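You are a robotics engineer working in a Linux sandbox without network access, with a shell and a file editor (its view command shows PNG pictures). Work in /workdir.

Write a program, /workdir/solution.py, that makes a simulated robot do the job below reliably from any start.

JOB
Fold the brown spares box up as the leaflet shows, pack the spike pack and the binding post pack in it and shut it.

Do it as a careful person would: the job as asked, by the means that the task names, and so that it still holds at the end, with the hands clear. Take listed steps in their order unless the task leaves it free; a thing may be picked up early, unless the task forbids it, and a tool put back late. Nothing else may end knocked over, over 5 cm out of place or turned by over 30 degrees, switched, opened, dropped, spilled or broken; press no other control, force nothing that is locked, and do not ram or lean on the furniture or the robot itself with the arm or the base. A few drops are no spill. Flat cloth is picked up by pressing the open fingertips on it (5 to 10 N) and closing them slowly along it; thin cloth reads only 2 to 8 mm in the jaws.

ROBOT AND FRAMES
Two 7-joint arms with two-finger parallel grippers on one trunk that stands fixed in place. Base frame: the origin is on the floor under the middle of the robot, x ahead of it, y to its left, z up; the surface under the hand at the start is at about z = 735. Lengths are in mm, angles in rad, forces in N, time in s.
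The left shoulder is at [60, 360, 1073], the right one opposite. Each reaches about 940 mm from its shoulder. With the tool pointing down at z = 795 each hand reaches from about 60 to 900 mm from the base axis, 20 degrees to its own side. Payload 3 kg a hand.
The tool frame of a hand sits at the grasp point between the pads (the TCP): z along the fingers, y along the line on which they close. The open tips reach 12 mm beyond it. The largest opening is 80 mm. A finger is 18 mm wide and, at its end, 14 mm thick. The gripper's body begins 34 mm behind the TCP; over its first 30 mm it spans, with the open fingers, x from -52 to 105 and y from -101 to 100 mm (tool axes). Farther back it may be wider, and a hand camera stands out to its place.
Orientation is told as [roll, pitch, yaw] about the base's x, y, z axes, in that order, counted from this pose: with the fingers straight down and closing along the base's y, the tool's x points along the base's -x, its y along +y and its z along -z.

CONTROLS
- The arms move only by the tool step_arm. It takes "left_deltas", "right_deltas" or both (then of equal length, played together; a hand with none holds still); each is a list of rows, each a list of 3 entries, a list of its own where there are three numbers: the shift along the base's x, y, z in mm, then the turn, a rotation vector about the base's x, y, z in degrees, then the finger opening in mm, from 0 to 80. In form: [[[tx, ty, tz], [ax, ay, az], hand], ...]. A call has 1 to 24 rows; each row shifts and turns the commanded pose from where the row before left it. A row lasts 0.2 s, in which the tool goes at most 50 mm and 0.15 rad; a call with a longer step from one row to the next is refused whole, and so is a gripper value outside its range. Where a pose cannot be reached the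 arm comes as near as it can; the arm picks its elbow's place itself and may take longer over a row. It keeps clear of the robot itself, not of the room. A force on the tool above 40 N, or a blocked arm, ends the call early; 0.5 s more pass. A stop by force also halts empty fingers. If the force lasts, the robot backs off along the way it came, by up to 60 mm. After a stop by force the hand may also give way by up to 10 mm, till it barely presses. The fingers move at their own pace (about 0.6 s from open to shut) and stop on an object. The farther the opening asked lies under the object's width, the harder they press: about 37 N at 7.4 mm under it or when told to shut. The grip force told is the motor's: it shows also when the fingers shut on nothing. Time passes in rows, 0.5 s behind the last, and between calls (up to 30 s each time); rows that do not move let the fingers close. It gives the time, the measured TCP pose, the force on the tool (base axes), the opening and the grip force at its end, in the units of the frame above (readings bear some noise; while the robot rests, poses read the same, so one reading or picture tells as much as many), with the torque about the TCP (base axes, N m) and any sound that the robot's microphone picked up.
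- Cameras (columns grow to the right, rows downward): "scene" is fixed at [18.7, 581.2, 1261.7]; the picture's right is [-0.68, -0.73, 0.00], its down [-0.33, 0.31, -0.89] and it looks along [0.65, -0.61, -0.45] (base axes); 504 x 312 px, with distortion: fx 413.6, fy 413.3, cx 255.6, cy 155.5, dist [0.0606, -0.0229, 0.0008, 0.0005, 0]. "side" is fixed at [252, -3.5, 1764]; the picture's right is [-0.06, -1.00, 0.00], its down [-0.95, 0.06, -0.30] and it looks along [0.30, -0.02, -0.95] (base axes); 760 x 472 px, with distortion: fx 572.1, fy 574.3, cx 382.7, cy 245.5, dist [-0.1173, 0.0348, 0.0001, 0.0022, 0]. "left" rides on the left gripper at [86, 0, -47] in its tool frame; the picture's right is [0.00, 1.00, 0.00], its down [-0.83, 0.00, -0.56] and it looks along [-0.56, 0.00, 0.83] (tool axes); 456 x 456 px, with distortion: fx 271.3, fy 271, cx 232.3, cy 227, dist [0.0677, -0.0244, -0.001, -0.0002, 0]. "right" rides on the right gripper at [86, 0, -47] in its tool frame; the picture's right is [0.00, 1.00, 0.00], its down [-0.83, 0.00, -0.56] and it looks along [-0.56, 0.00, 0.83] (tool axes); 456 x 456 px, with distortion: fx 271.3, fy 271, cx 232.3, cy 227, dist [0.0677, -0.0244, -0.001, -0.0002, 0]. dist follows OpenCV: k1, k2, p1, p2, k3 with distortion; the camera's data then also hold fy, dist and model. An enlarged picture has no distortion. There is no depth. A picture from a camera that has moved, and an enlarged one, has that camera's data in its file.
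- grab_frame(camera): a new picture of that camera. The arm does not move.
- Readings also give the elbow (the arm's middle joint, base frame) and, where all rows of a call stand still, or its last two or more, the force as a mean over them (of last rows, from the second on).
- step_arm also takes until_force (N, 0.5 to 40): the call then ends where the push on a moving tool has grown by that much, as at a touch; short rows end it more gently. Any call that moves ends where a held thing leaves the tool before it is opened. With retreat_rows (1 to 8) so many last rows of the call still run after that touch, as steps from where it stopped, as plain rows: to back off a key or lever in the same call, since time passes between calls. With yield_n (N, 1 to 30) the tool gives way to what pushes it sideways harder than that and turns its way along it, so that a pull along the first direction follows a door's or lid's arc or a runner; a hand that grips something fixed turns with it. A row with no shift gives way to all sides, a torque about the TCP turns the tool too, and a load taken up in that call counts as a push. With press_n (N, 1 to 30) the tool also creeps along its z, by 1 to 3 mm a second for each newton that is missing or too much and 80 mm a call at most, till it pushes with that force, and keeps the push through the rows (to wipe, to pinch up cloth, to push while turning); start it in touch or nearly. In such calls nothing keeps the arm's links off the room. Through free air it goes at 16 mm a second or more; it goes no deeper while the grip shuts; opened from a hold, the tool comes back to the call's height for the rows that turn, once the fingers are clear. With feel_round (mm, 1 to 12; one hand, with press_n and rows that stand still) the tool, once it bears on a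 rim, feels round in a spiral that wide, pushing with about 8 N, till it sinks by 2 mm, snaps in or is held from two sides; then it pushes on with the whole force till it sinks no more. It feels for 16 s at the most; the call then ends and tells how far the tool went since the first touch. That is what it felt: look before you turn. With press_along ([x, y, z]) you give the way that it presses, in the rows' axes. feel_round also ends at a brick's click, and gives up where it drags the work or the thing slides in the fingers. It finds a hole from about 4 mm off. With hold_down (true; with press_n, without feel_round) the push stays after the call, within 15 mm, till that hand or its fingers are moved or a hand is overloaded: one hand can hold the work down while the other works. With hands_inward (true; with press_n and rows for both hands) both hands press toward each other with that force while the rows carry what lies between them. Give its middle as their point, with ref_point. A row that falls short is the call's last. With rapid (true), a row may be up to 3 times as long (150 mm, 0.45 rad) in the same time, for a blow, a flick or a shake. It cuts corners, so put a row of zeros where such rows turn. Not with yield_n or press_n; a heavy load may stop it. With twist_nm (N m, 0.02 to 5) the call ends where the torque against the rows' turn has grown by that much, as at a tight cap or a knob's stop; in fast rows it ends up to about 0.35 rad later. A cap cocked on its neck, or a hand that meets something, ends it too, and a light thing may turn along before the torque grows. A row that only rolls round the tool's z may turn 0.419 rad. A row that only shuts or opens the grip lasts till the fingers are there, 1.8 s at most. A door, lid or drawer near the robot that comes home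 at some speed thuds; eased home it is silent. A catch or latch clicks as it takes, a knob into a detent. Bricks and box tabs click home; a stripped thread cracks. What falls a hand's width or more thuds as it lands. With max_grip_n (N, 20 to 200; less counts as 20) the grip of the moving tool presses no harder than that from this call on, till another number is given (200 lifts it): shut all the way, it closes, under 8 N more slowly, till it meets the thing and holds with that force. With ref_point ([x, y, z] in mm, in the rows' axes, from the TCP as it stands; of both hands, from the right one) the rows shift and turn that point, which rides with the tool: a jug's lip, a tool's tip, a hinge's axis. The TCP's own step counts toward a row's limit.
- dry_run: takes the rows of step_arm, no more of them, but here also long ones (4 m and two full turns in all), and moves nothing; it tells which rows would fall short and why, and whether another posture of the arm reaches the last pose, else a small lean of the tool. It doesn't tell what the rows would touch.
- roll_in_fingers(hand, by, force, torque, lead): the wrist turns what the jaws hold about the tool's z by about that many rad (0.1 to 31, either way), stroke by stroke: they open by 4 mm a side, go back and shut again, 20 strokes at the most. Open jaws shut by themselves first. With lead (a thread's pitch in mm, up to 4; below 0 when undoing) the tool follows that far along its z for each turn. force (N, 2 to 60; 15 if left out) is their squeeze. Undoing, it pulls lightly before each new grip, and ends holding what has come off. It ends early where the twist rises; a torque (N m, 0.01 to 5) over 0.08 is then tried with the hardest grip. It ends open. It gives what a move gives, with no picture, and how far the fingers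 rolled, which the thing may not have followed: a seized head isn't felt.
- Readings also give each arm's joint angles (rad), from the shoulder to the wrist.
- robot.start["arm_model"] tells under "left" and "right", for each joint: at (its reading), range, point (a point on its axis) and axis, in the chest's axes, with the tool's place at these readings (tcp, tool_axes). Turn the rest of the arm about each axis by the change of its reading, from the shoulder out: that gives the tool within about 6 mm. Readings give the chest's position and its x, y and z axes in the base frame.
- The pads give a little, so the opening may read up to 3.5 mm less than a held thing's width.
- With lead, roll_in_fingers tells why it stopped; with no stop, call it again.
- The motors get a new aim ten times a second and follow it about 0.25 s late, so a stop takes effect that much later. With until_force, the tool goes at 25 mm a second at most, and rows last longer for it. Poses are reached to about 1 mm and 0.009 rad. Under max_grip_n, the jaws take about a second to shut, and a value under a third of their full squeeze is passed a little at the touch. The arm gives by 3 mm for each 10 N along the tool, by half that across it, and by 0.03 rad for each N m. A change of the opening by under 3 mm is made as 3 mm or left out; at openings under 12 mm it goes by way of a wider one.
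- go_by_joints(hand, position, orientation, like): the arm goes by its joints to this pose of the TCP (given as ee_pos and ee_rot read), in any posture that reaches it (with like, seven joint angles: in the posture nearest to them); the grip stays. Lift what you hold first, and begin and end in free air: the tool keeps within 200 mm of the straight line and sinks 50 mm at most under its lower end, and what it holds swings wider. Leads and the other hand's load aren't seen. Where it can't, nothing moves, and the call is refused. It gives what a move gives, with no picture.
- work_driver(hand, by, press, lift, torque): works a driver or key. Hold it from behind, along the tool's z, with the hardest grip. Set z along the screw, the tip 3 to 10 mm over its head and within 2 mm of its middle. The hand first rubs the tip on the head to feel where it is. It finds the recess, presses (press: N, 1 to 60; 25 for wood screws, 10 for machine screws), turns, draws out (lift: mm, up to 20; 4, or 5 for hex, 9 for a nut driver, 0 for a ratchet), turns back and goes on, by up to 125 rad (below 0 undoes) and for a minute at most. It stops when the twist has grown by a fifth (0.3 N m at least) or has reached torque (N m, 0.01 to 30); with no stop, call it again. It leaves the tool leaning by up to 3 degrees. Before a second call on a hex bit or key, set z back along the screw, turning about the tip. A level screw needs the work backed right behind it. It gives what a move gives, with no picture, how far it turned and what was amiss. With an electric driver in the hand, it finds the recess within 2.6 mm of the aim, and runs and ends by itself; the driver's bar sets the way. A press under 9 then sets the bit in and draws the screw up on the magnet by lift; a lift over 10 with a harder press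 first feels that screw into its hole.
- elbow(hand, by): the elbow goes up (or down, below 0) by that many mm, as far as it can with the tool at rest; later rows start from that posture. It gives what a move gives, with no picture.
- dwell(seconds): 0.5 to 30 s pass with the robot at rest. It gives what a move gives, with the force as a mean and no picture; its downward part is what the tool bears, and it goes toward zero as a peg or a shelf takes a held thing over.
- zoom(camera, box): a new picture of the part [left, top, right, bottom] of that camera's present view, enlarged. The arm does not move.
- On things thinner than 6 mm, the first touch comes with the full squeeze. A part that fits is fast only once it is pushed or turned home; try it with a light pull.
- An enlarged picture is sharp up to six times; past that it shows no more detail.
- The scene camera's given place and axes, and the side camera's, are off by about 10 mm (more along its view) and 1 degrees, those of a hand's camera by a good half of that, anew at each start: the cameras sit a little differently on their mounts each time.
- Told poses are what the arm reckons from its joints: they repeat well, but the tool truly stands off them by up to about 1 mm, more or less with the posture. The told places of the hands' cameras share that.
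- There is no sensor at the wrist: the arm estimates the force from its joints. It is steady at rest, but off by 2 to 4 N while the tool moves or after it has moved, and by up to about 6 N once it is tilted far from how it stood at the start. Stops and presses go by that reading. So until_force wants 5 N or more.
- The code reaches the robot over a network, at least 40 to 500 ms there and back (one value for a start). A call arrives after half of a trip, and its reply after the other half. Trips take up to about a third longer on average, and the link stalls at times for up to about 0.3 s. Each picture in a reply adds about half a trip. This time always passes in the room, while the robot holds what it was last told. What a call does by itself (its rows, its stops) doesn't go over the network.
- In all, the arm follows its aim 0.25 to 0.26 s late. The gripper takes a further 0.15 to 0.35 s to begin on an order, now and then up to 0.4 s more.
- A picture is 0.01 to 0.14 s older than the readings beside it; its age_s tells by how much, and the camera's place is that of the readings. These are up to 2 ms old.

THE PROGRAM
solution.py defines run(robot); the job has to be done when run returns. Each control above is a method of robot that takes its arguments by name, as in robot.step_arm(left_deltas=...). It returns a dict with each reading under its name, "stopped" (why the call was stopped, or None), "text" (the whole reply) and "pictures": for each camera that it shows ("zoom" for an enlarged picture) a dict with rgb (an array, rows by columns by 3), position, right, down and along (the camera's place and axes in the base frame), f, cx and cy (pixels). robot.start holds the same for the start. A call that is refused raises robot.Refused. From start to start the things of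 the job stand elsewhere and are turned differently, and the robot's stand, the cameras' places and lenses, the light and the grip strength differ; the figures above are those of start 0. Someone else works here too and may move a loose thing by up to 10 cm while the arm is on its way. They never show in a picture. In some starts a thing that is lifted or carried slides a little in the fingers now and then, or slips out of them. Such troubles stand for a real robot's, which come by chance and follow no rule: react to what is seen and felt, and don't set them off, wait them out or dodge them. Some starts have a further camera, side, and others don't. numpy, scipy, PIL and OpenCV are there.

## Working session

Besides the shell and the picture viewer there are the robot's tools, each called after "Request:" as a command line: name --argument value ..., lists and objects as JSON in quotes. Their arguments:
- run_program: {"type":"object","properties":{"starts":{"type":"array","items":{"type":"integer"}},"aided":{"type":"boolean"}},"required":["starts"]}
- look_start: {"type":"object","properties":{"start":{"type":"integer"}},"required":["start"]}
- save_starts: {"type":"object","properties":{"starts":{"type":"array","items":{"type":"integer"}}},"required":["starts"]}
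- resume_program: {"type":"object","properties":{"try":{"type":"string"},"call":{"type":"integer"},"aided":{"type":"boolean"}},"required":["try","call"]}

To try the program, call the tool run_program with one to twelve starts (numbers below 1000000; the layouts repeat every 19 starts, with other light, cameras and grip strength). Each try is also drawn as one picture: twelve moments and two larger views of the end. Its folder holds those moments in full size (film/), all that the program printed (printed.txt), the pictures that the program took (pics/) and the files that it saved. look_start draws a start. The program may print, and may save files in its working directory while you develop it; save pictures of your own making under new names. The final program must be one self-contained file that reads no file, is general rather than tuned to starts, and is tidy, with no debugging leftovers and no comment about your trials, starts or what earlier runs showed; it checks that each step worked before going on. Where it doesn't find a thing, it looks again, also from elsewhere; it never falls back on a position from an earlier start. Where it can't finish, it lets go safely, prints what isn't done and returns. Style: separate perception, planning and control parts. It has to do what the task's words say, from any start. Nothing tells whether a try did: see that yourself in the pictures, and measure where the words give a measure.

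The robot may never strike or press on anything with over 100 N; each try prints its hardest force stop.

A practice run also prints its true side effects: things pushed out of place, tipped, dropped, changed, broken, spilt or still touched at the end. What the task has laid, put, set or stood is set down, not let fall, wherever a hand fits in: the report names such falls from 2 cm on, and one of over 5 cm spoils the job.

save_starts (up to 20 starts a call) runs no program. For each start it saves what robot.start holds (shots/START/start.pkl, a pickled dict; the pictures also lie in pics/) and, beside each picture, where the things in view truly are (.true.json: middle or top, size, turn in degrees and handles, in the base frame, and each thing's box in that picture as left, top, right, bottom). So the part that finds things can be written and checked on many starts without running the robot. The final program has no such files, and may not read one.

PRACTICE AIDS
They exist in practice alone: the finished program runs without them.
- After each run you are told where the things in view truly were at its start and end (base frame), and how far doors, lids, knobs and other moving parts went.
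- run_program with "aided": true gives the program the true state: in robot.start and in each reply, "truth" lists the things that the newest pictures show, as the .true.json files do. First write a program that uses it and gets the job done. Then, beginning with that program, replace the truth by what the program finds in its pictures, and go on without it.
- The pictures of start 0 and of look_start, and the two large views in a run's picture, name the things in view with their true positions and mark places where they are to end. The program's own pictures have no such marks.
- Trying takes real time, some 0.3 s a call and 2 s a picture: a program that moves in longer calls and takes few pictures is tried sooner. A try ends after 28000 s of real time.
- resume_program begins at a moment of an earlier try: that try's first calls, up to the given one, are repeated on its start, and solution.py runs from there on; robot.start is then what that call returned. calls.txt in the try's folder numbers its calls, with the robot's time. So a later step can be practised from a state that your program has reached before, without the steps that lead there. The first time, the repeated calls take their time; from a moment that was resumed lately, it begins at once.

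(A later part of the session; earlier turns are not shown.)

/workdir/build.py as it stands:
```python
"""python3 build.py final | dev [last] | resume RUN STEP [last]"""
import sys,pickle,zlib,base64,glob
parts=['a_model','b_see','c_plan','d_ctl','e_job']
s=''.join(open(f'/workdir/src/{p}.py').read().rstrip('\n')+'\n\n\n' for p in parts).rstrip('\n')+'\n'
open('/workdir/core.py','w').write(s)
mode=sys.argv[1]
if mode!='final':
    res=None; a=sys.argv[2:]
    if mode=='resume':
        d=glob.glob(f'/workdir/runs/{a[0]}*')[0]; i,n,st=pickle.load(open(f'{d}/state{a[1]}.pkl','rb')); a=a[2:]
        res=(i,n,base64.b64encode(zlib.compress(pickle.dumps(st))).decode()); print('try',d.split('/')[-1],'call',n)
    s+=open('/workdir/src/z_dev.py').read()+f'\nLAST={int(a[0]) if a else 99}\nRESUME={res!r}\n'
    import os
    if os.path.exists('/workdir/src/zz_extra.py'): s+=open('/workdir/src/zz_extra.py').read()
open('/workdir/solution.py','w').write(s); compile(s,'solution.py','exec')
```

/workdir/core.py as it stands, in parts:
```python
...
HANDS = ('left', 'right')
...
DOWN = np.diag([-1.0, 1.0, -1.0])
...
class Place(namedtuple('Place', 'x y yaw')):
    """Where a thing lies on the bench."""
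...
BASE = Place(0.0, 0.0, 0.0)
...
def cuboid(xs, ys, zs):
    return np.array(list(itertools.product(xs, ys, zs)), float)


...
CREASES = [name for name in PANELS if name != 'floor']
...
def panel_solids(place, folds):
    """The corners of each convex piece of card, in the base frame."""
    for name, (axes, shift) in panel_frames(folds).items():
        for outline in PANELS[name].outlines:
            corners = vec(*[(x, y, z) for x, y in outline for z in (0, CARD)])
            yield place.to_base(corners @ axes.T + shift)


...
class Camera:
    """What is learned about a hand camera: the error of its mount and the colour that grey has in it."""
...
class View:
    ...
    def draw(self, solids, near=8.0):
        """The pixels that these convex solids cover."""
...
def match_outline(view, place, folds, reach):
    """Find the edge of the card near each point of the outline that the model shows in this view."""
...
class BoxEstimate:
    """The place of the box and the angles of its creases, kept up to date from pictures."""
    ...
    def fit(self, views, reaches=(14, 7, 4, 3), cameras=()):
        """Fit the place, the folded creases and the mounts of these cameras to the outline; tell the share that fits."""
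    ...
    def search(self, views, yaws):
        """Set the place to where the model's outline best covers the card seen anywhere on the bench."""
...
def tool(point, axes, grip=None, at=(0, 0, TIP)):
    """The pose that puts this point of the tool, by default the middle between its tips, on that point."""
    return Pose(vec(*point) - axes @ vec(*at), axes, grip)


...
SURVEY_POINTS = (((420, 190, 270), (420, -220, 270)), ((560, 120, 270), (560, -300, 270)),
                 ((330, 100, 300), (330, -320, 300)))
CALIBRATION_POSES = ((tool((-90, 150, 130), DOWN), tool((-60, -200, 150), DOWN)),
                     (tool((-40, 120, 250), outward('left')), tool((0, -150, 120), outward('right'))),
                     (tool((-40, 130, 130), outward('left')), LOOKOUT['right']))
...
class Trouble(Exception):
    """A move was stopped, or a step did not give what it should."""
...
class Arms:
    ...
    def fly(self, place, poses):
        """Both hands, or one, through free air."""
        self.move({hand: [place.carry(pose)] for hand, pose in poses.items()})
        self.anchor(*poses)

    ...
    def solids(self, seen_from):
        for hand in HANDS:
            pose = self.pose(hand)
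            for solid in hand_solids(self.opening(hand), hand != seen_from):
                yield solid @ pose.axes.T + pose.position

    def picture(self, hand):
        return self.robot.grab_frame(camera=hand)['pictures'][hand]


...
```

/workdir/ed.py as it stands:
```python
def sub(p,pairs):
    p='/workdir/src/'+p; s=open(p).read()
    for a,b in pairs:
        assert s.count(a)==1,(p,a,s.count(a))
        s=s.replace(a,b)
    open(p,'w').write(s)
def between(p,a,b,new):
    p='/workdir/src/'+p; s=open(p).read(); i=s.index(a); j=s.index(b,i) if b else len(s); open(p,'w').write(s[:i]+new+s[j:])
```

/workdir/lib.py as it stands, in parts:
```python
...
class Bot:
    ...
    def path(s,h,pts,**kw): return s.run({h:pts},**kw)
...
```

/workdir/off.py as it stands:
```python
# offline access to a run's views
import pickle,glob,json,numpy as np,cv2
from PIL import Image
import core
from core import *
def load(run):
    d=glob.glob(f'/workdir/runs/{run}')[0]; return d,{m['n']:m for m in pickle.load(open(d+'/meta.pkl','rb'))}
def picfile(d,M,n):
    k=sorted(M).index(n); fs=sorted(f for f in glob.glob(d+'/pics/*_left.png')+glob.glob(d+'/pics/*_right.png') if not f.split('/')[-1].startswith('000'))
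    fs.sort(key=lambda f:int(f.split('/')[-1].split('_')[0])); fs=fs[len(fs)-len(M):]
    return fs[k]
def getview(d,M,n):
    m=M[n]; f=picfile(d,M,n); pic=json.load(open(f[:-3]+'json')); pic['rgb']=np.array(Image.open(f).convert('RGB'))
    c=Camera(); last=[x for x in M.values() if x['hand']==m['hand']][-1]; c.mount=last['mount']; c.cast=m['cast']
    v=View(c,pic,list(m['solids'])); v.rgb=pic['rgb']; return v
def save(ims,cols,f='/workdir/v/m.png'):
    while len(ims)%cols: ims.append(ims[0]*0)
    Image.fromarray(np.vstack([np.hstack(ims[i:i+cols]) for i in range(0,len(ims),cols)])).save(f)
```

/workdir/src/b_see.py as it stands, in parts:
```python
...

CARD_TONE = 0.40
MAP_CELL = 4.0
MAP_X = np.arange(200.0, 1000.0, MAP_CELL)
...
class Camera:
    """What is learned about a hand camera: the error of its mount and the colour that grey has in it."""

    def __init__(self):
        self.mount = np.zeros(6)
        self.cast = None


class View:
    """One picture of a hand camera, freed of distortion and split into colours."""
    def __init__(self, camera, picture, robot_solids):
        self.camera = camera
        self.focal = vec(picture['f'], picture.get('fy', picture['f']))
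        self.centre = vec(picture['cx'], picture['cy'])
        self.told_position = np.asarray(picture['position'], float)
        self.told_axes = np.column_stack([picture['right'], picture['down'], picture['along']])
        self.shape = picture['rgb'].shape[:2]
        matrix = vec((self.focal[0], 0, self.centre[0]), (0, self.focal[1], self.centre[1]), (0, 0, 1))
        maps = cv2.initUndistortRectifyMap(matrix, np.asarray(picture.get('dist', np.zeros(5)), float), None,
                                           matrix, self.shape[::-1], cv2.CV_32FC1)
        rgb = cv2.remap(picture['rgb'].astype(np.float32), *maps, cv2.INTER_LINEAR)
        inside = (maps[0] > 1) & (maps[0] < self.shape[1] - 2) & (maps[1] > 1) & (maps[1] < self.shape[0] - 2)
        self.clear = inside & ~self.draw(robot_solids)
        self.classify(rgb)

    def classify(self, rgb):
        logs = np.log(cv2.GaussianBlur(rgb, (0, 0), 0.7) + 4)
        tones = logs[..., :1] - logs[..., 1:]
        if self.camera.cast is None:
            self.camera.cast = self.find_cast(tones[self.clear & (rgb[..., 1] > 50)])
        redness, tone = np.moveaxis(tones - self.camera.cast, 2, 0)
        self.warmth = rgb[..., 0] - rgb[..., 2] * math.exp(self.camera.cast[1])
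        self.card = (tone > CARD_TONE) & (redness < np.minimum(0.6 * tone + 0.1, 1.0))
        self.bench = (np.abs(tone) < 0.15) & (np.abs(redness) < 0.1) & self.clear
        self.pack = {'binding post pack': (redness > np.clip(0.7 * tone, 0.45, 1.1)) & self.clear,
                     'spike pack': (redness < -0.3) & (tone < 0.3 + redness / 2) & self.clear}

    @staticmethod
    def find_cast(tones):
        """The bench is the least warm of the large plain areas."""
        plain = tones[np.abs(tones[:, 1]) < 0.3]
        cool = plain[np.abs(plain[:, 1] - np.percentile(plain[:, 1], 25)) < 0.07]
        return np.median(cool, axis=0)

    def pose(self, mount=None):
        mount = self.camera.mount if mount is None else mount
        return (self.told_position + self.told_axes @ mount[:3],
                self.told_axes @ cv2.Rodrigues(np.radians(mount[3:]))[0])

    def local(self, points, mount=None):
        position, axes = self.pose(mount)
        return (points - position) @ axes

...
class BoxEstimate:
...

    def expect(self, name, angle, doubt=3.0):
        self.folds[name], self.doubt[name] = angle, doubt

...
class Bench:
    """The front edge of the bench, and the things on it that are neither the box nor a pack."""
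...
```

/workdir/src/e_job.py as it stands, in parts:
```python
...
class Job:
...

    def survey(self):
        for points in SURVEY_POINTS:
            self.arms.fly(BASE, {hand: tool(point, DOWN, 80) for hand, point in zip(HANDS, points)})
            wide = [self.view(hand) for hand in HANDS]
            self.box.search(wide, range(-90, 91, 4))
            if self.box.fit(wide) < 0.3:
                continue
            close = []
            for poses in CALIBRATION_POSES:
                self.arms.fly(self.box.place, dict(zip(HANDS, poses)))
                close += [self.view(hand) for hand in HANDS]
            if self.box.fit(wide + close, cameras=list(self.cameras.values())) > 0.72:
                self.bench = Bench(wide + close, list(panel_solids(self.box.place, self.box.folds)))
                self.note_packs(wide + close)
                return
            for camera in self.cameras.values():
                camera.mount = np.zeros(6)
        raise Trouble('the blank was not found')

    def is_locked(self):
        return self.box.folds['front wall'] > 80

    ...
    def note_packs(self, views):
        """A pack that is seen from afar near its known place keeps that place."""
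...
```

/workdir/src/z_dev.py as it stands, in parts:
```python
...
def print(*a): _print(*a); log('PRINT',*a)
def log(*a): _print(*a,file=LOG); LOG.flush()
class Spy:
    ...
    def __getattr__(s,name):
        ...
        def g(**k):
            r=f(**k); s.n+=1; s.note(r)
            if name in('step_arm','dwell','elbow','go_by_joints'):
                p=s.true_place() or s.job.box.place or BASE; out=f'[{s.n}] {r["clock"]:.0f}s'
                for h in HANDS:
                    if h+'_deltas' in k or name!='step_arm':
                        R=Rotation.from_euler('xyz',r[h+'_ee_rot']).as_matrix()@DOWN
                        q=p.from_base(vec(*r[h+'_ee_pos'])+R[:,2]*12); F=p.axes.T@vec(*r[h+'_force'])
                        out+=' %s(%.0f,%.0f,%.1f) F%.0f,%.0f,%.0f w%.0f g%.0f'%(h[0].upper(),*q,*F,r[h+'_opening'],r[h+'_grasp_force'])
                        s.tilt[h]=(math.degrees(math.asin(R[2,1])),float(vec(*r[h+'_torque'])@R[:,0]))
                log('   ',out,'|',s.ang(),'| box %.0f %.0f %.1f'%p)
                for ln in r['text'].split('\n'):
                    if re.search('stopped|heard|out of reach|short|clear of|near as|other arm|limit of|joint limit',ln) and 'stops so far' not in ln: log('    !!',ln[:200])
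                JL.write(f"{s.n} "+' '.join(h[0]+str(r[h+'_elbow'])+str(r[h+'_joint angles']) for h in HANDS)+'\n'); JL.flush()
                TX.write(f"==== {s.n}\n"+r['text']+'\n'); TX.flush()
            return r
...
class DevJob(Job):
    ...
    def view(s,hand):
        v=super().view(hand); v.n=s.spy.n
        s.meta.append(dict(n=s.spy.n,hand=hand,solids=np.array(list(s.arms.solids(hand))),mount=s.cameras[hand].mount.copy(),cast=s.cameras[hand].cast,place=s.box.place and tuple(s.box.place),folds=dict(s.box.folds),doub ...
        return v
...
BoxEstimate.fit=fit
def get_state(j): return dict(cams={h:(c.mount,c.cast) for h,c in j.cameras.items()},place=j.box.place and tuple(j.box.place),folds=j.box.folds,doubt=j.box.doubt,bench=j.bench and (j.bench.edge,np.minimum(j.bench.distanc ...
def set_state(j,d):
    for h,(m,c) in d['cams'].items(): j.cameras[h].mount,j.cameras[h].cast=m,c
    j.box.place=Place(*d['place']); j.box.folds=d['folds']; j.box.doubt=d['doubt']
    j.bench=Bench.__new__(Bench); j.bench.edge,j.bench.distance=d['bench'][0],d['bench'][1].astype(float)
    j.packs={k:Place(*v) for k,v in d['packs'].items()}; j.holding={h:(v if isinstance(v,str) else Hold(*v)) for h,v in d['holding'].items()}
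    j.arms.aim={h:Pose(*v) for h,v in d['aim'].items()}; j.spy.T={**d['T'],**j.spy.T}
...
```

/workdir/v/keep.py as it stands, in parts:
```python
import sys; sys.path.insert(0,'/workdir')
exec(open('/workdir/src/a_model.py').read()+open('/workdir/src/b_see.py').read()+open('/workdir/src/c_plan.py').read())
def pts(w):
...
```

View /workdir/v/m.png

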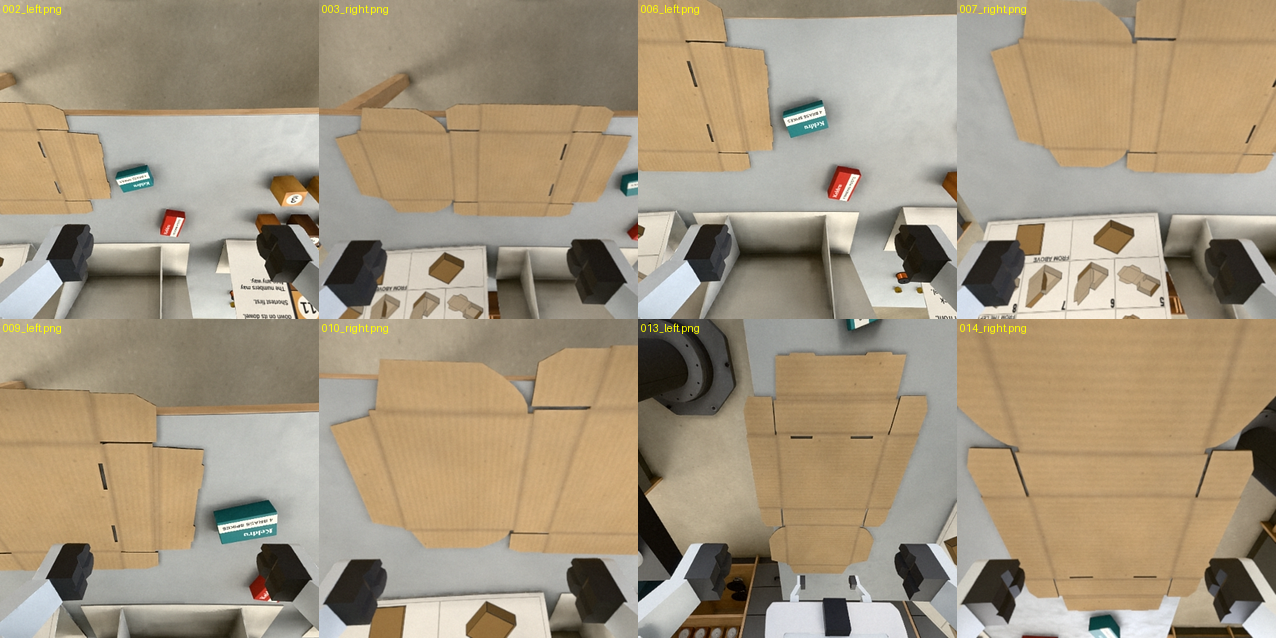

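```bash
cd /workdir && cat > /tmp/t.py <<'E'
import sys; sys.path.insert(0,'/workdir')
from off import *
d,M=load('074_start25'); ns=sorted(M); print(ns)
V=[getview(d,M,n) for n in ns]
cams={h:Camera() for h in HANDS}
for v,n in zip(V,ns): cams[M[n]['hand']].cast=v.camera.cast; v.camera=cams[M[n]['hand']]
print({h:c.cast for h,c in cams.items()})
b=BoxEstimate()
for k in (0,2):
    b.search(V[k:k+2],range(-90,91,4)); print(b.place); print(b.fit(V[k:k+2]),b.place,M[ns[k]]['true'])
print(b.fit(V[2:10],cameras=list(cams.values())),b.place,[c.mount.round(1) for c in cams.values()])
ims=[]
for v in V[:8]:
    m=match_outline(v,b.place,b.folds,3); print(len(m.which),m.expected)
    im=v.rgb.copy()//2; im[v.card]+=np.uint8([100,0,0]); im[v.bench]+=np.uint8([0,0,100])
    for p in m.pixel.astype(int): im[p[1],p[0]]=(255,255,0)
    ims.append(cv2.resize(im,None,fx=.7,fy=.7,interpolation=cv2.INTER_AREA))
save(ims,4)
v=V[4]; L=np.log(v.rgb.astype(float)+4); t=L[...,:1]-L[...,1:]-v.camera.cast
for name,(r,c) in dict(card=(200,80),floor=(40,300),floor2=(90,260),bench=(200,350),wood=(130,300)).items(): print(name,t[r-3:r+3,c-3:c+3].mean((0,1)).round(2),v.rgb[r,c])
E
python3 /tmp/t.py
```

```text
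[2, 3, 5, 6, 8, 9, 11, 12, 14, 15, 17, 18, 20, 21, 23, 24, 26, 27]
{'left': array([-0.00592518,  0.02406263], dtype=float32), 'right': array([0.03861642, 0.1090889 ], dtype=float32)}
Place(x=np.float64(592.0), y=np.float64(-144.0), yaw=-2)
0.2939958592132505 Place(x=np.float64(587.0130172967384), y=np.float64(-136.46042408158547), yaw=np.float64(-0.47453308251454396)) (np.float64(589.6167009345468), np.float64(-135.84923845065603), -0.9491790796683393)
Place(x=np.float64(584.0), y=np.float64(-136.0), yaw=-2)
0.45799457994579945 Place(x=np.float64(585.2132358267812), y=np.float64(-128.82298059817597), yaw=np.float64(-0.35565816013821383)) (np.float64(589.6124680427675), np.float64(-135.75652622576177), -0.9311470068051456)
0.6379215035931454 Place(x=np.float64(589.6059897794404), y=np.float64(-135.01085530855457), yaw=np.float64(-1.0989048865632667)) [array([-4.9,  1.5,  5.8, -0.5, -0.5,  0.4]), array([ 1.8,  0.3, 10.5, -0.1,  0.7,  0.1])]
123 126
192 367
136 136
110 218
133 141
81 202
315 333
99 201
card [0.18 0.47] [201 168 122]
floor [0.08 0.21] [132 123 102]
floor2 [0.08 0.23] [136 125 105]
bench [-0.   -0.01] [187 190 184]
wood [0.24 0.58] [163 127  87]
```

View /workdir/v/m.png

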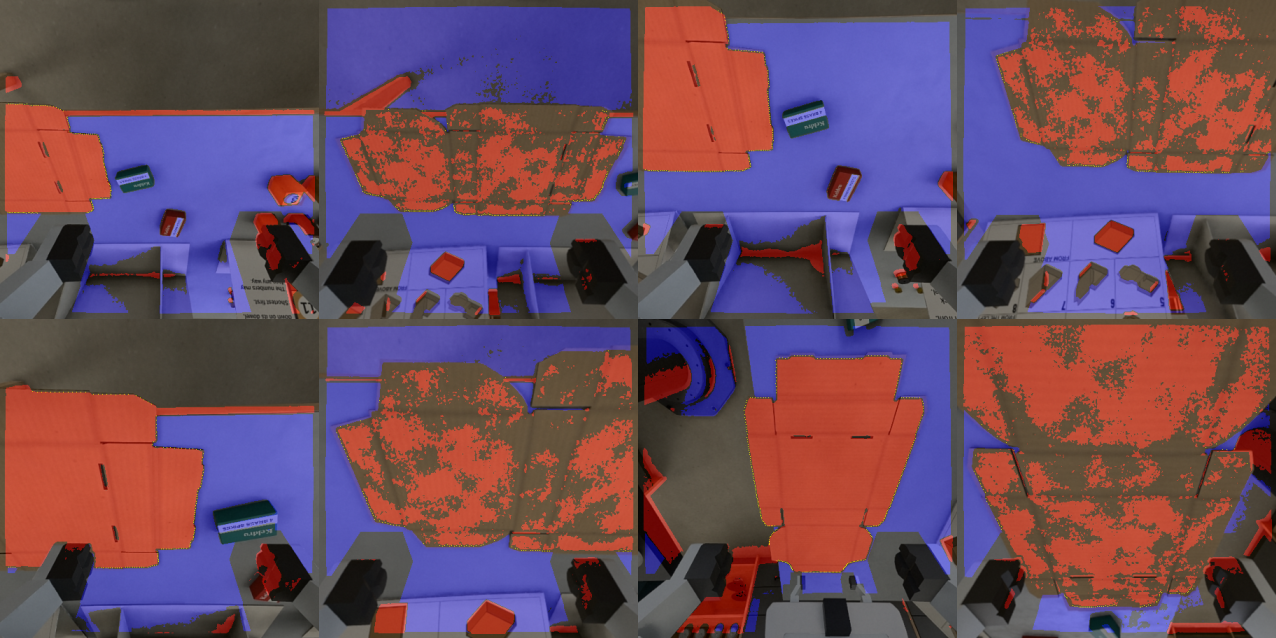

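```bash
cd /workdir && ls shots | tr '\n' ' '; cat > tones.py <<'E'
import sys; sys.path.insert(0,'/workdir')
from off import *
seen=set()
for d in sorted(glob.glob('/workdir/runs/0[67]*_start*'),reverse=True):
    s=int(d.split('start')[-1])
    try: d,M=load(d.split('/')[-1])
    except Exception: continue
    ns=sorted(M)
    if s in seen or not ns or ns[0]>3 or 'solids' not in M[ns[0]]: continue
    seen.add(s); out=f'{s:3d}'
    T=open(d+'/log.txt').read(); import re
    m=re.search(r'edge (\S+)',T); edge=float(m.group(1)) if m else 470
    for h in HANDS:
        B,C,F=[],[],[]
        for n in ns[:8]:
            if M[n]['hand']!=h: continue
            v=getview(d,M,n); L=np.log(cv2.GaussianBlur(v.rgb.astype(np.float32),(0,0),.7)+4); t=L[...,:1]-L[...,1:]
            blank=v.draw(panel_solids(Place(*M[n]['true']),dict.fromkeys(CREASES,0.))).astype(np.uint8)
            inside=(cv2.erode(blank,np.ones((21,21),np.uint8))>0)&v.clear
            out_=(cv2.dilate(blank,np.ones((25,25),np.uint8))==0)&v.clear
            top=v.draw([cuboid((edge+15,edge+370),(-450,330),(735,735.1))]); fl=v.draw([cuboid((edge-200,edge-40),(-250,200),(735,735.1))])
            B.append(t[top&out_]); C.append(t[inside]); F.append(t[fl&out_&(v.rgb[...,1]>60)])
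        b=np.median(np.vstack(B),0); c=np.vstack(C)-b; f=np.vstack(F)-b
        out+=f' | {h[0]} bench {b[0]:+.2f} {b[1]:+.2f} casterr {M[[n for n in ns if M[n]["hand"]==h][0]]["cast"][1]-b[1]:+.2f} card {np.median(c[:,0]):.2f} {np.median(c[:,1]):.2f} p2 {np.percentile(c[:,1],2):.2f} floor {np.median(f[:,1]):.2f} p90 {np.percentile(f[:,1],90):.2f}'
    print(out)
E
python3 tones.py
```

```text
0 1 10 11 12 13 14 15 16 17 18 2 3 4 5 6 7 8 9  37 | l bench -0.04 -0.06 casterr -0.00 card 0.22 0.57 p2 0.52 floor 0.29 p90 0.36 | r bench -0.04 -0.06 casterr -0.01 card 0.21 0.54 p2 0.51 floor 0.30 p90 0.34
 36 | l bench -0.08 -0.12 casterr +0.00 card 0.21 0.54 p2 0.50 floor 0.23 p90 0.29 | r bench -0.06 -0.10 casterr -0.00 card 0.21 0.52 p2 0.48 floor 0.25 p90 0.28
 35 | l bench -0.06 -0.11 casterr +0.00 card 0.21 0.54 p2 0.50 floor 0.22 p90 0.25 | r bench -0.06 -0.13 casterr +0.00 card 0.21 0.54 p2 0.50 floor 0.25 p90 0.27
 25 | l bench -0.01 +0.02 casterr +0.00 card 0.19 0.49 p2 0.46 floor 0.22 p90 0.24 | r bench -0.00 +0.02 casterr +0.08 card 0.19 0.48 p2 0.45 floor 0.21 p90 0.24
 23 | l bench -0.01 +0.02 casterr -0.00 card 0.22 0.61 p2 0.56 floor 0.42 p90 0.48 | r bench +0.04 +0.09 casterr -0.00 card 0.23 0.69 p2 0.57 floor 0.20 p90 0.22
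 19 | l bench -0.03 -0.03 casterr -0.00 card 0.22 0.60 p2 0.56 floor 0.26 p90 0.29 | r bench -0.11 -0.15 casterr -0.01 card 0.22 0.60 p2 0.56 floor 0.26 p90 0.28
 11 | l bench +0.01 +0.04 casterr +0.00 card 0.21 0.56 p2 0.52 floor 0.27 p90 0.33 | r bench -0.03 -0.03 casterr +0.01 card 0.21 0.56 p2 0.52 floor 0.23 p90 0.27
  7 | l bench -0.02 +0.00 casterr +0.00 card 0.21 0.56 p2 0.52 floor 0.27 p90 0.33 | r bench -0.05 -0.05 casterr -0.00 card 0.21 0.55 p2 0.51 floor 0.24 p90 0.26
 15 | l bench -0.03 +0.01 casterr +0.00 card 0.22 0.58 p2 0.53 floor 0.27 p90 0.33 | r bench +0.01 +0.06 casterr +0.00 card 0.21 0.57 p2 0.53 floor 0.21 p90 0.23
 14 | l bench +0.03 +0.06 casterr +0.00 card 0.20 0.53 p2 0.49 floor 0.25 p90 0.27 | r bench +0.01 +0.05 casterr +0.00 card 0.20 0.52 p2 0.48 floor 0.19 p90 0.23
 13 | l bench -0.09 -0.17 casterr +0.00 card 0.23 0.58 p2 0.54 floor 0.32 p90 0.37 | r bench -0.08 -0.16 casterr -0.00 card 0.23 0.60 p2 0.53 floor 0.26 p90 0.48
 12 | l bench -0.08 -0.08 casterr -0.00 card 0.21 0.56 p2 0.52 floor 0.23 p90 0.28 | r bench -0.05 -0.01 casterr +0.02 card 0.21 0.57 p2 0.52 floor 0.21 p90 0.24
  6 | l bench +0.01 +0.01 casterr +0.00 card 0.22 0.57 p2 0.52 floor 0.26 p90 0.31 | r bench +0.01 +0.02 casterr -0.00 card 0.21 0.56 p2 0.52 floor 0.26 p90 0.29
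  2 | l bench +0.00 +0.06 casterr +0.00 card 0.22 0.62 p2 0.57 floor 0.34 p90 0.92 | r bench +0.03 +0.09 casterr -0.00 card 0.23 0.65 p2 0.58 floor 0.30 p90 0.34
  9 | l bench -0.01 +0.03 casterr -0.00 card 0.22 0.61 p2 0.56 floor 0.28 p90 0.36 | r bench -0.01 +0.02 casterr -0.01 card 0.21 0.60 p2 0.56 floor 0.27 p90 0.35
  8 | l bench -0.02 -0.00 casterr +0.00 card 0.20 0.52 p2 0.49 floor 0.23 p90 0.28 | r bench -0.03 -0.04 casterr +0.00 card 0.20 0.51 p2 0.48 floor 0.24 p90 0.28
 10 | l bench -0.05 -0.08 casterr -0.00 card 0.22 0.62 p2 0.57 floor 0.31 p90 0.37 | r bench -0.08 -0.07 casterr +0.01 card 0.22 0.62 p2 0.57 floor 0.27 p90 0.33
  1 | l bench -0.05 -0.05 casterr +0.00 card 0.21 0.53 p2 0.49 floor 0.31 p90 0.66 | r bench -0.07 -0.09 casterr -0.00 card 0.21 0.56 p2 0.50 floor 0.47 p90 0.62
  5 | l bench +0.03 +0.09 casterr -0.00 card 0.22 0.63 p2 0.57 floor 0.26 p90 0.30 | r bench +0.03 +0.07 casterr +0.01 card 0.22 0.62 p2 0.57 floor 0.34 p90 0.41
  3 | l bench +0.00 +0.06 casterr -0.01 card 0.22 0.60 p2 0.54 floor 0.25 p90 0.32 | r bench -0.02 +0.00 casterr -0.01 card 0.22 0.59 p2 0.55 floor 0.30 p90 0.32
  4 | l bench +0.01 +0.05 casterr +0.00 card 0.21 0.56 p2 0.52 floor 0.41 p90 0.46 | r bench +0.01 +0.06 casterr -0.00 card 0.21 0.60 p2 0.53 floor 0.19 p90 0.20
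  0 | l bench -0.03 +0.03 casterr -0.00 card 0.21 0.58 p2 0.53 floor 0.24 p90 0.30 | r bench +0.01 +0.09 casterr -0.00 card 0.21 0.58 p2 0.54 floor 0.27 p90 0.30
```

```bash
cd /workdir && python3 - <<'E'
from ed import *
sub('b_see.py',[("CARD_TONE = 0.40\n",""),
('''    """What is learned about a hand camera: the error of its mount and the colour that grey has in it."""

    def __init__(self):
        self.mount = np.zeros(6)
        self.cast = None
''','''    """What is learned about a hand camera: the error of its mount, the colour of grey in it and how warm card looks."""

    def __init__(self):
        self.mount = np.zeros(6)
        self.cast = None
        self.card_tone = 0.55

    def learn_cast(self, views):
        """The bench is the least warm of the large plain areas."""
        tones = np.vstack([view.tones[view.clear & (view.rgb[..., 1] > 50)] for view in views])
        plain = tones[np.abs(tones[:, 1]) < 0.3]
        self.cast = np.percentile(plain, 8, axis=0)
        for _ in range(3):
            self.cast = np.median(plain[np.abs(plain[:, 1] - self.cast[1]) < 0.06], axis=0)

    def learn_colours(self, views, box_solids):
        self.learn_cast(views)
        tones = np.concatenate([view.tones[view.clear & view.draw(box_solids), 1] for view in views])
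        if len(tones):
            self.card_tone = float(np.clip(np.median(tones) - self.cast[1], 0.4, 0.65))
        for view in views:
            view.classify()
'''),
("        rgb = cv2.remap(picture['rgb'].astype(np.float32), *maps, cv2.INTER_LINEAR)\n","""        self.rgb = cv2.remap(picture['rgb'].astype(np.float32), *maps, cv2.INTER_LINEAR)
        logs = np.log(cv2.GaussianBlur(self.rgb, (0, 0), 0.7) + 4)
        self.tones = logs[..., :1] - logs[..., 1:]
"""),
("""        self.classify(rgb)

    def classify(self, rgb):
        logs = np.log(cv2.GaussianBlur(rgb, (0, 0), 0.7) + 4)
        tones = logs[..., :1] - logs[..., 1:]
        if self.camera.cast is None:
            self.camera.cast = self.find_cast(tones[self.clear & (rgb[..., 1] > 50)])
        redness, tone = np.moveaxis(tones - self.camera.cast, 2, 0)
        self.warmth = rgb[..., 0] - rgb[..., 2] * math.exp(self.camera.cast[1])
        self.card = (tone > CARD_TONE) & (redness < np.minimum(0.6 * tone + 0.1, 1.0))
""","""        if camera.cast is None:
            camera.learn_cast([self])
        self.classify()

    def classify(self):
        redness, tone = np.moveaxis(self.tones - self.camera.cast, 2, 0)
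        self.warmth = self.rgb[..., 0] - self.rgb[..., 2] * math.exp(self.camera.cast[1])
        self.card = (tone > 0.71 * self.camera.card_tone) & (redness < np.minimum(0.6 * tone + 0.1, 1.0))
"""),
('''    @staticmethod
    def find_cast(tones):
        """The bench is the least warm of the large plain areas."""
        plain = tones[np.abs(tones[:, 1]) < 0.3]
        cool = plain[np.abs(plain[:, 1] - np.percentile(plain[:, 1], 25)) < 0.07]
        return np.median(cool, axis=0)

''','')])
between('e_job.py',"    def survey(self):","    def is_locked(self):",'''    def survey(self):
        for points in SURVEY_POINTS:
            self.cameras = {hand: Camera() for hand in HANDS}
            self.arms.fly(BASE, {hand: tool(point, DOWN, 80) for hand, point in zip(HANDS, points)})
            views = [self.view(hand) for hand in HANDS]
            self.box.search(views, range(-90, 91, 4))
            if self.box.fit(views) < 0.25:
                continue
            for poses in CALIBRATION_POSES:
                self.arms.fly(self.box.place, dict(zip(HANDS, poses)))
                views += [self.view(hand) for hand in HANDS]
            for camera in self.cameras.values():
                camera.learn_colours([view for view in views if view.camera is camera], self.box.solids())
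            if self.box.fit(views, cameras=list(self.cameras.values())) > 0.72:
                self.bench = Bench(views, self.box.solids())
                self.note_packs(views)
                return
        raise Trouble('the blank was not found')

''')
sub('b_see.py',[("""    def expect(self, name, angle, doubt=3.0):""","""    def solids(self):
        return list(panel_solids(self.place, self.folds))

    def expect(self, name, angle, doubt=3.0):""")])
sub('z_dev.py',[("cast=s.cameras[hand].cast,","cast=s.cameras[hand].cast,card_tone=s.cameras[hand].card_tone,"),
("cams={h:(c.mount,c.cast) for","cams={h:(c.mount,c.cast,c.card_tone) for"),
("    for h,(m,c) in d['cams'].items(): j.cameras[h].mount,j.cameras[h].cast=m,c","    for h,(m,c,*t) in d['cams'].items(): j.cameras[h].mount,j.cameras[h].cast,j.cameras[h].card_tone=m,c,(t or [.56])[0]\n    j.front_states=d.get('fs',j.front_states)"),
("'| box %.0f %.0f %.1f'%p)","'| box %.0f %.0f %.1f'%p,*(['z%.0f'%zb] if (zb:=s.T.get('brown spares box',{}).get('centre',[0,0,0])[2]-736)>0.5 else []))")])
E
sed -i "s/c.cast=m\['cast'\]/c.cast=m['cast']; c.card_tone=m.get('card_tone',.56)/; s/v.rgb=pic\['rgb'\]; return v/v.raw=pic['rgb']; return v/" off.py
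python3 build.py dev; cat > surv.py <<'E'
import sys,re; sys.path.insert(0,'/workdir')
from off import *
from multiprocessing import Pool
def one(d):
    d,M=load(d.split('/')[-1]); ns=sorted(M)
    if ns[4]!=8: ns=ns[2:] if d.endswith('25') else ns
    if d.endswith('_start25') and '074' in d: ns=sorted(M)[2:]
    cams={h:Camera() for h in HANDS}; V=[]
    for n in ns[:8]:
        f=picfile(d,M,n); pic=json.load(open(f[:-3]+'json')); pic['rgb']=np.array(Image.open(f).convert('RGB')); V.append(View(cams[M[n]['hand']],pic,list(M[n]['solids'])))
    c0=[c.cast[1] for c in cams.values()]
    b=BoxEstimate(); b.search(V[:2],range(-90,91,4)); q0=b.fit(V[:2])
    for c in cams.values(): c.learn_colours([v for v in V if v.camera is c],b.solids())
    q=b.fit(V,cameras=list(cams.values())); t=M[ns[7]]['true']; be=Bench(V,b.solids())
    m=re.search(r'edge (\S+)',open(d+'/log.txt').read())
    return f"{d.split('/')[-1]:12s} q0 {q0:.2f} q {q:.2f} err {b.place.x-t[0]:.1f} {b.place.y-t[1]:.1f} {b.place.yaw-t[2]:.1f} edge {be.edge} {m and m[1]} cast "+' '.join(f'{a:+.2f}>{c.cast[1]:+.2f} card {c.card_tone:.2f}' for a,c in zip(c0,cams.values()))
seen={}
for d in sorted(glob.glob('/workdir/runs/0[6789]*_start*'),reverse=True):
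    try: _,M=load(d.split('/')[-1])
    except Exception: continue
    ns=sorted(M)
    if ns and ns[0]<=3 and 'solids' in M[ns[0]]: seen.setdefault(int(d.split('start')[-1]),d)
cv2.setNumThreads(1)
with Pool(4) as p: print('\n'.join(p.map(one,[seen[k] for k in sorted(seen)])))
E
OMP_NUM_THREADS=1 python3 surv.py
```

```text
066_start0   q0 0.49 q 0.95 err 0.3 1.6 -0.0 edge 422.0 422.0 cast +0.03>+0.03 card 0.58 +0.09>+0.09 card 0.58
068_start1   q0 0.68 q 0.85 err 0.6 1.5 0.1 edge 518.0 518.0 cast -0.05>-0.05 card 0.53 -0.09>-0.09 card 0.56
069_start2   q0 0.28 q 0.87 err -0.0 -0.2 -0.2 edge 370.0 370.0 cast +0.06>+0.06 card 0.61 +0.08>+0.08 card 0.64
067_start3   q0 0.75 q 0.94 err -0.3 0.7 0.0 edge 366.0 366.0 cast +0.05>+0.06 card 0.60 -0.00>+0.00 card 0.59
066_start4   q0 0.60 q 0.90 err -0.3 1.1 -0.2 edge 322.0 322.0 cast +0.05>+0.05 card 0.56 +0.06>+0.05 card 0.59
067_start5   q0 0.76 q 0.93 err 1.0 -0.3 -0.0 edge 322.0 322.0 cast +0.09>+0.09 card 0.63 +0.08>+0.08 card 0.61
069_start6   q0 0.38 q 0.92 err 0.8 -0.5 -0.1 edge 470.0 470.0 cast +0.01>+0.01 card 0.57 +0.01>+0.02 card 0.56
070_start7   q0 0.82 q 0.88 err -0.6 -0.4 0.1 edge 370.0 370.0 cast +0.00>+0.00 card 0.56 -0.06>-0.05 card 0.54
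068_start8   q0 0.45 q 0.92 err 0.2 -0.4 -0.1 edge 418.0 418.0 cast +0.00>+0.00 card 0.52 -0.04>-0.04 card 0.51
068_start9   q0 0.80 q 0.92 err -0.4 1.3 0.1 edge 370.0 370.0 cast +0.02>+0.03 card 0.61 +0.01>+0.01 card 0.61
068_start10  q0 0.29 q 0.94 err 0.9 -0.0 -0.1 edge 370.0 370.0 cast -0.08>-0.08 card 0.62 -0.06>-0.06 card 0.61
074_start11  q0 0.66 q 0.87 err -0.6 0.2 0.0 edge 470.0 470.0 cast +0.04>+0.04 card 0.56 -0.03>-0.03 card 0.55
070_start12  q0 0.72 q 0.91 err -0.5 0.9 -0.0 edge 470.0 470.0 cast -0.08>-0.08 card 0.56 -0.00>+0.01 card 0.55
070_start13  q0 0.42 q 0.88 err -1.3 -0.2 -0.1 edge 466.0 466.0 cast -0.17>-0.17 card 0.58 -0.16>-0.16 card 0.60
070_start14  q0 0.40 q 0.94 err 0.1 0.2 -0.1 edge 418.0 418.0 cast +0.06>+0.06 card 0.53 +0.05>+0.06 card 0.51
070_start15  q0 0.58 q 0.94 err 0.2 -0.5 -0.1 edge 322.0 322.0 cast +0.01>+0.01 card 0.57 +0.06>+0.06 card 0.57
074_start19  q0 0.39 q 0.94 err 0.9 -0.3 -0.1 edge 422.0 422.0 cast -0.04>-0.03 card 0.60 -0.16>-0.15 card 0.60
074_start23  q0 0.78 q 0.88 err -0.2 1.8 0.1 edge 318.0 318.0 cast +0.02>+0.02 card 0.61 +0.09>+0.10 card 0.65
074_start25  q0 0.26 q 0.91 err 0.4 0.9 -0.0 edge 470.0 None cast +0.02>+0.02 card 0.49 +0.02>+0.02 card 0.49
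074_start35  q0 0.31 q 0.96 err -0.1 0.0 -0.1 edge 370.0 370.0 cast -0.11>-0.11 card 0.53 -0.13>-0.13 card 0.53
074_start36  q0 0.55 q 0.90 err -0.6 1.5 0.0 edge 370.0 370.0 cast -0.12>-0.12 card 0.53 -0.11>-0.10 card 0.52
074_start37  q0 0.64 q 0.95 err 1.0 2.0 0.1 edge 470.0 470.0 cast -0.06>-0.06 card 0.56 -0.07>-0.06 card 0.54
```

```bash
cd /workdir && wc -l src/*.py && cat build.py
```

```text
  206 src/a_model.py
  300 src/b_see.py
  458 src/c_plan.py
  164 src/d_ctl.py
  560 src/e_job.py
   99 src/z_dev.py
 1787 total
"""python3 build.py final | dev [last] | resume RUN STEP [last]"""
import sys,pickle,zlib,base64,glob
parts=['a_model','b_see','c_plan','d_ctl','e_job']
s=''.join(open(f'/workdir/src/{p}.py').read().rstrip('\n')+'\n\n\n' for p in parts).rstrip('\n')+'\n'
open('/workdir/core.py','w').write(s)
mode=sys.argv[1]
if mode!='final':
    res=None; a=sys.argv[2:]
    if mode=='resume':
        d=glob.glob(f'/workdir/runs/{a[0]}*')[0]; i,n,st=pickle.load(open(f'{d}/state{a[1]}.pkl','rb')); a=a[2:]
        res=(i,n,base64.b64encode(zlib.compress(pickle.dumps(st))).decode()); print('try',d.split('/')[-1],'call',n)
    s+=open('/workdir/src/z_dev.py').read()+f'\nLAST={int(a[0]) if a else 99}\nRESUME={res!r}\n'
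    import os
    if os.path.exists('/workdir/src/zz_extra.py'): s+=open('/workdir/src/zz_extra.py').read()
open('/workdir/solution.py','w').write(s); compile(s,'solution.py','exec')
```

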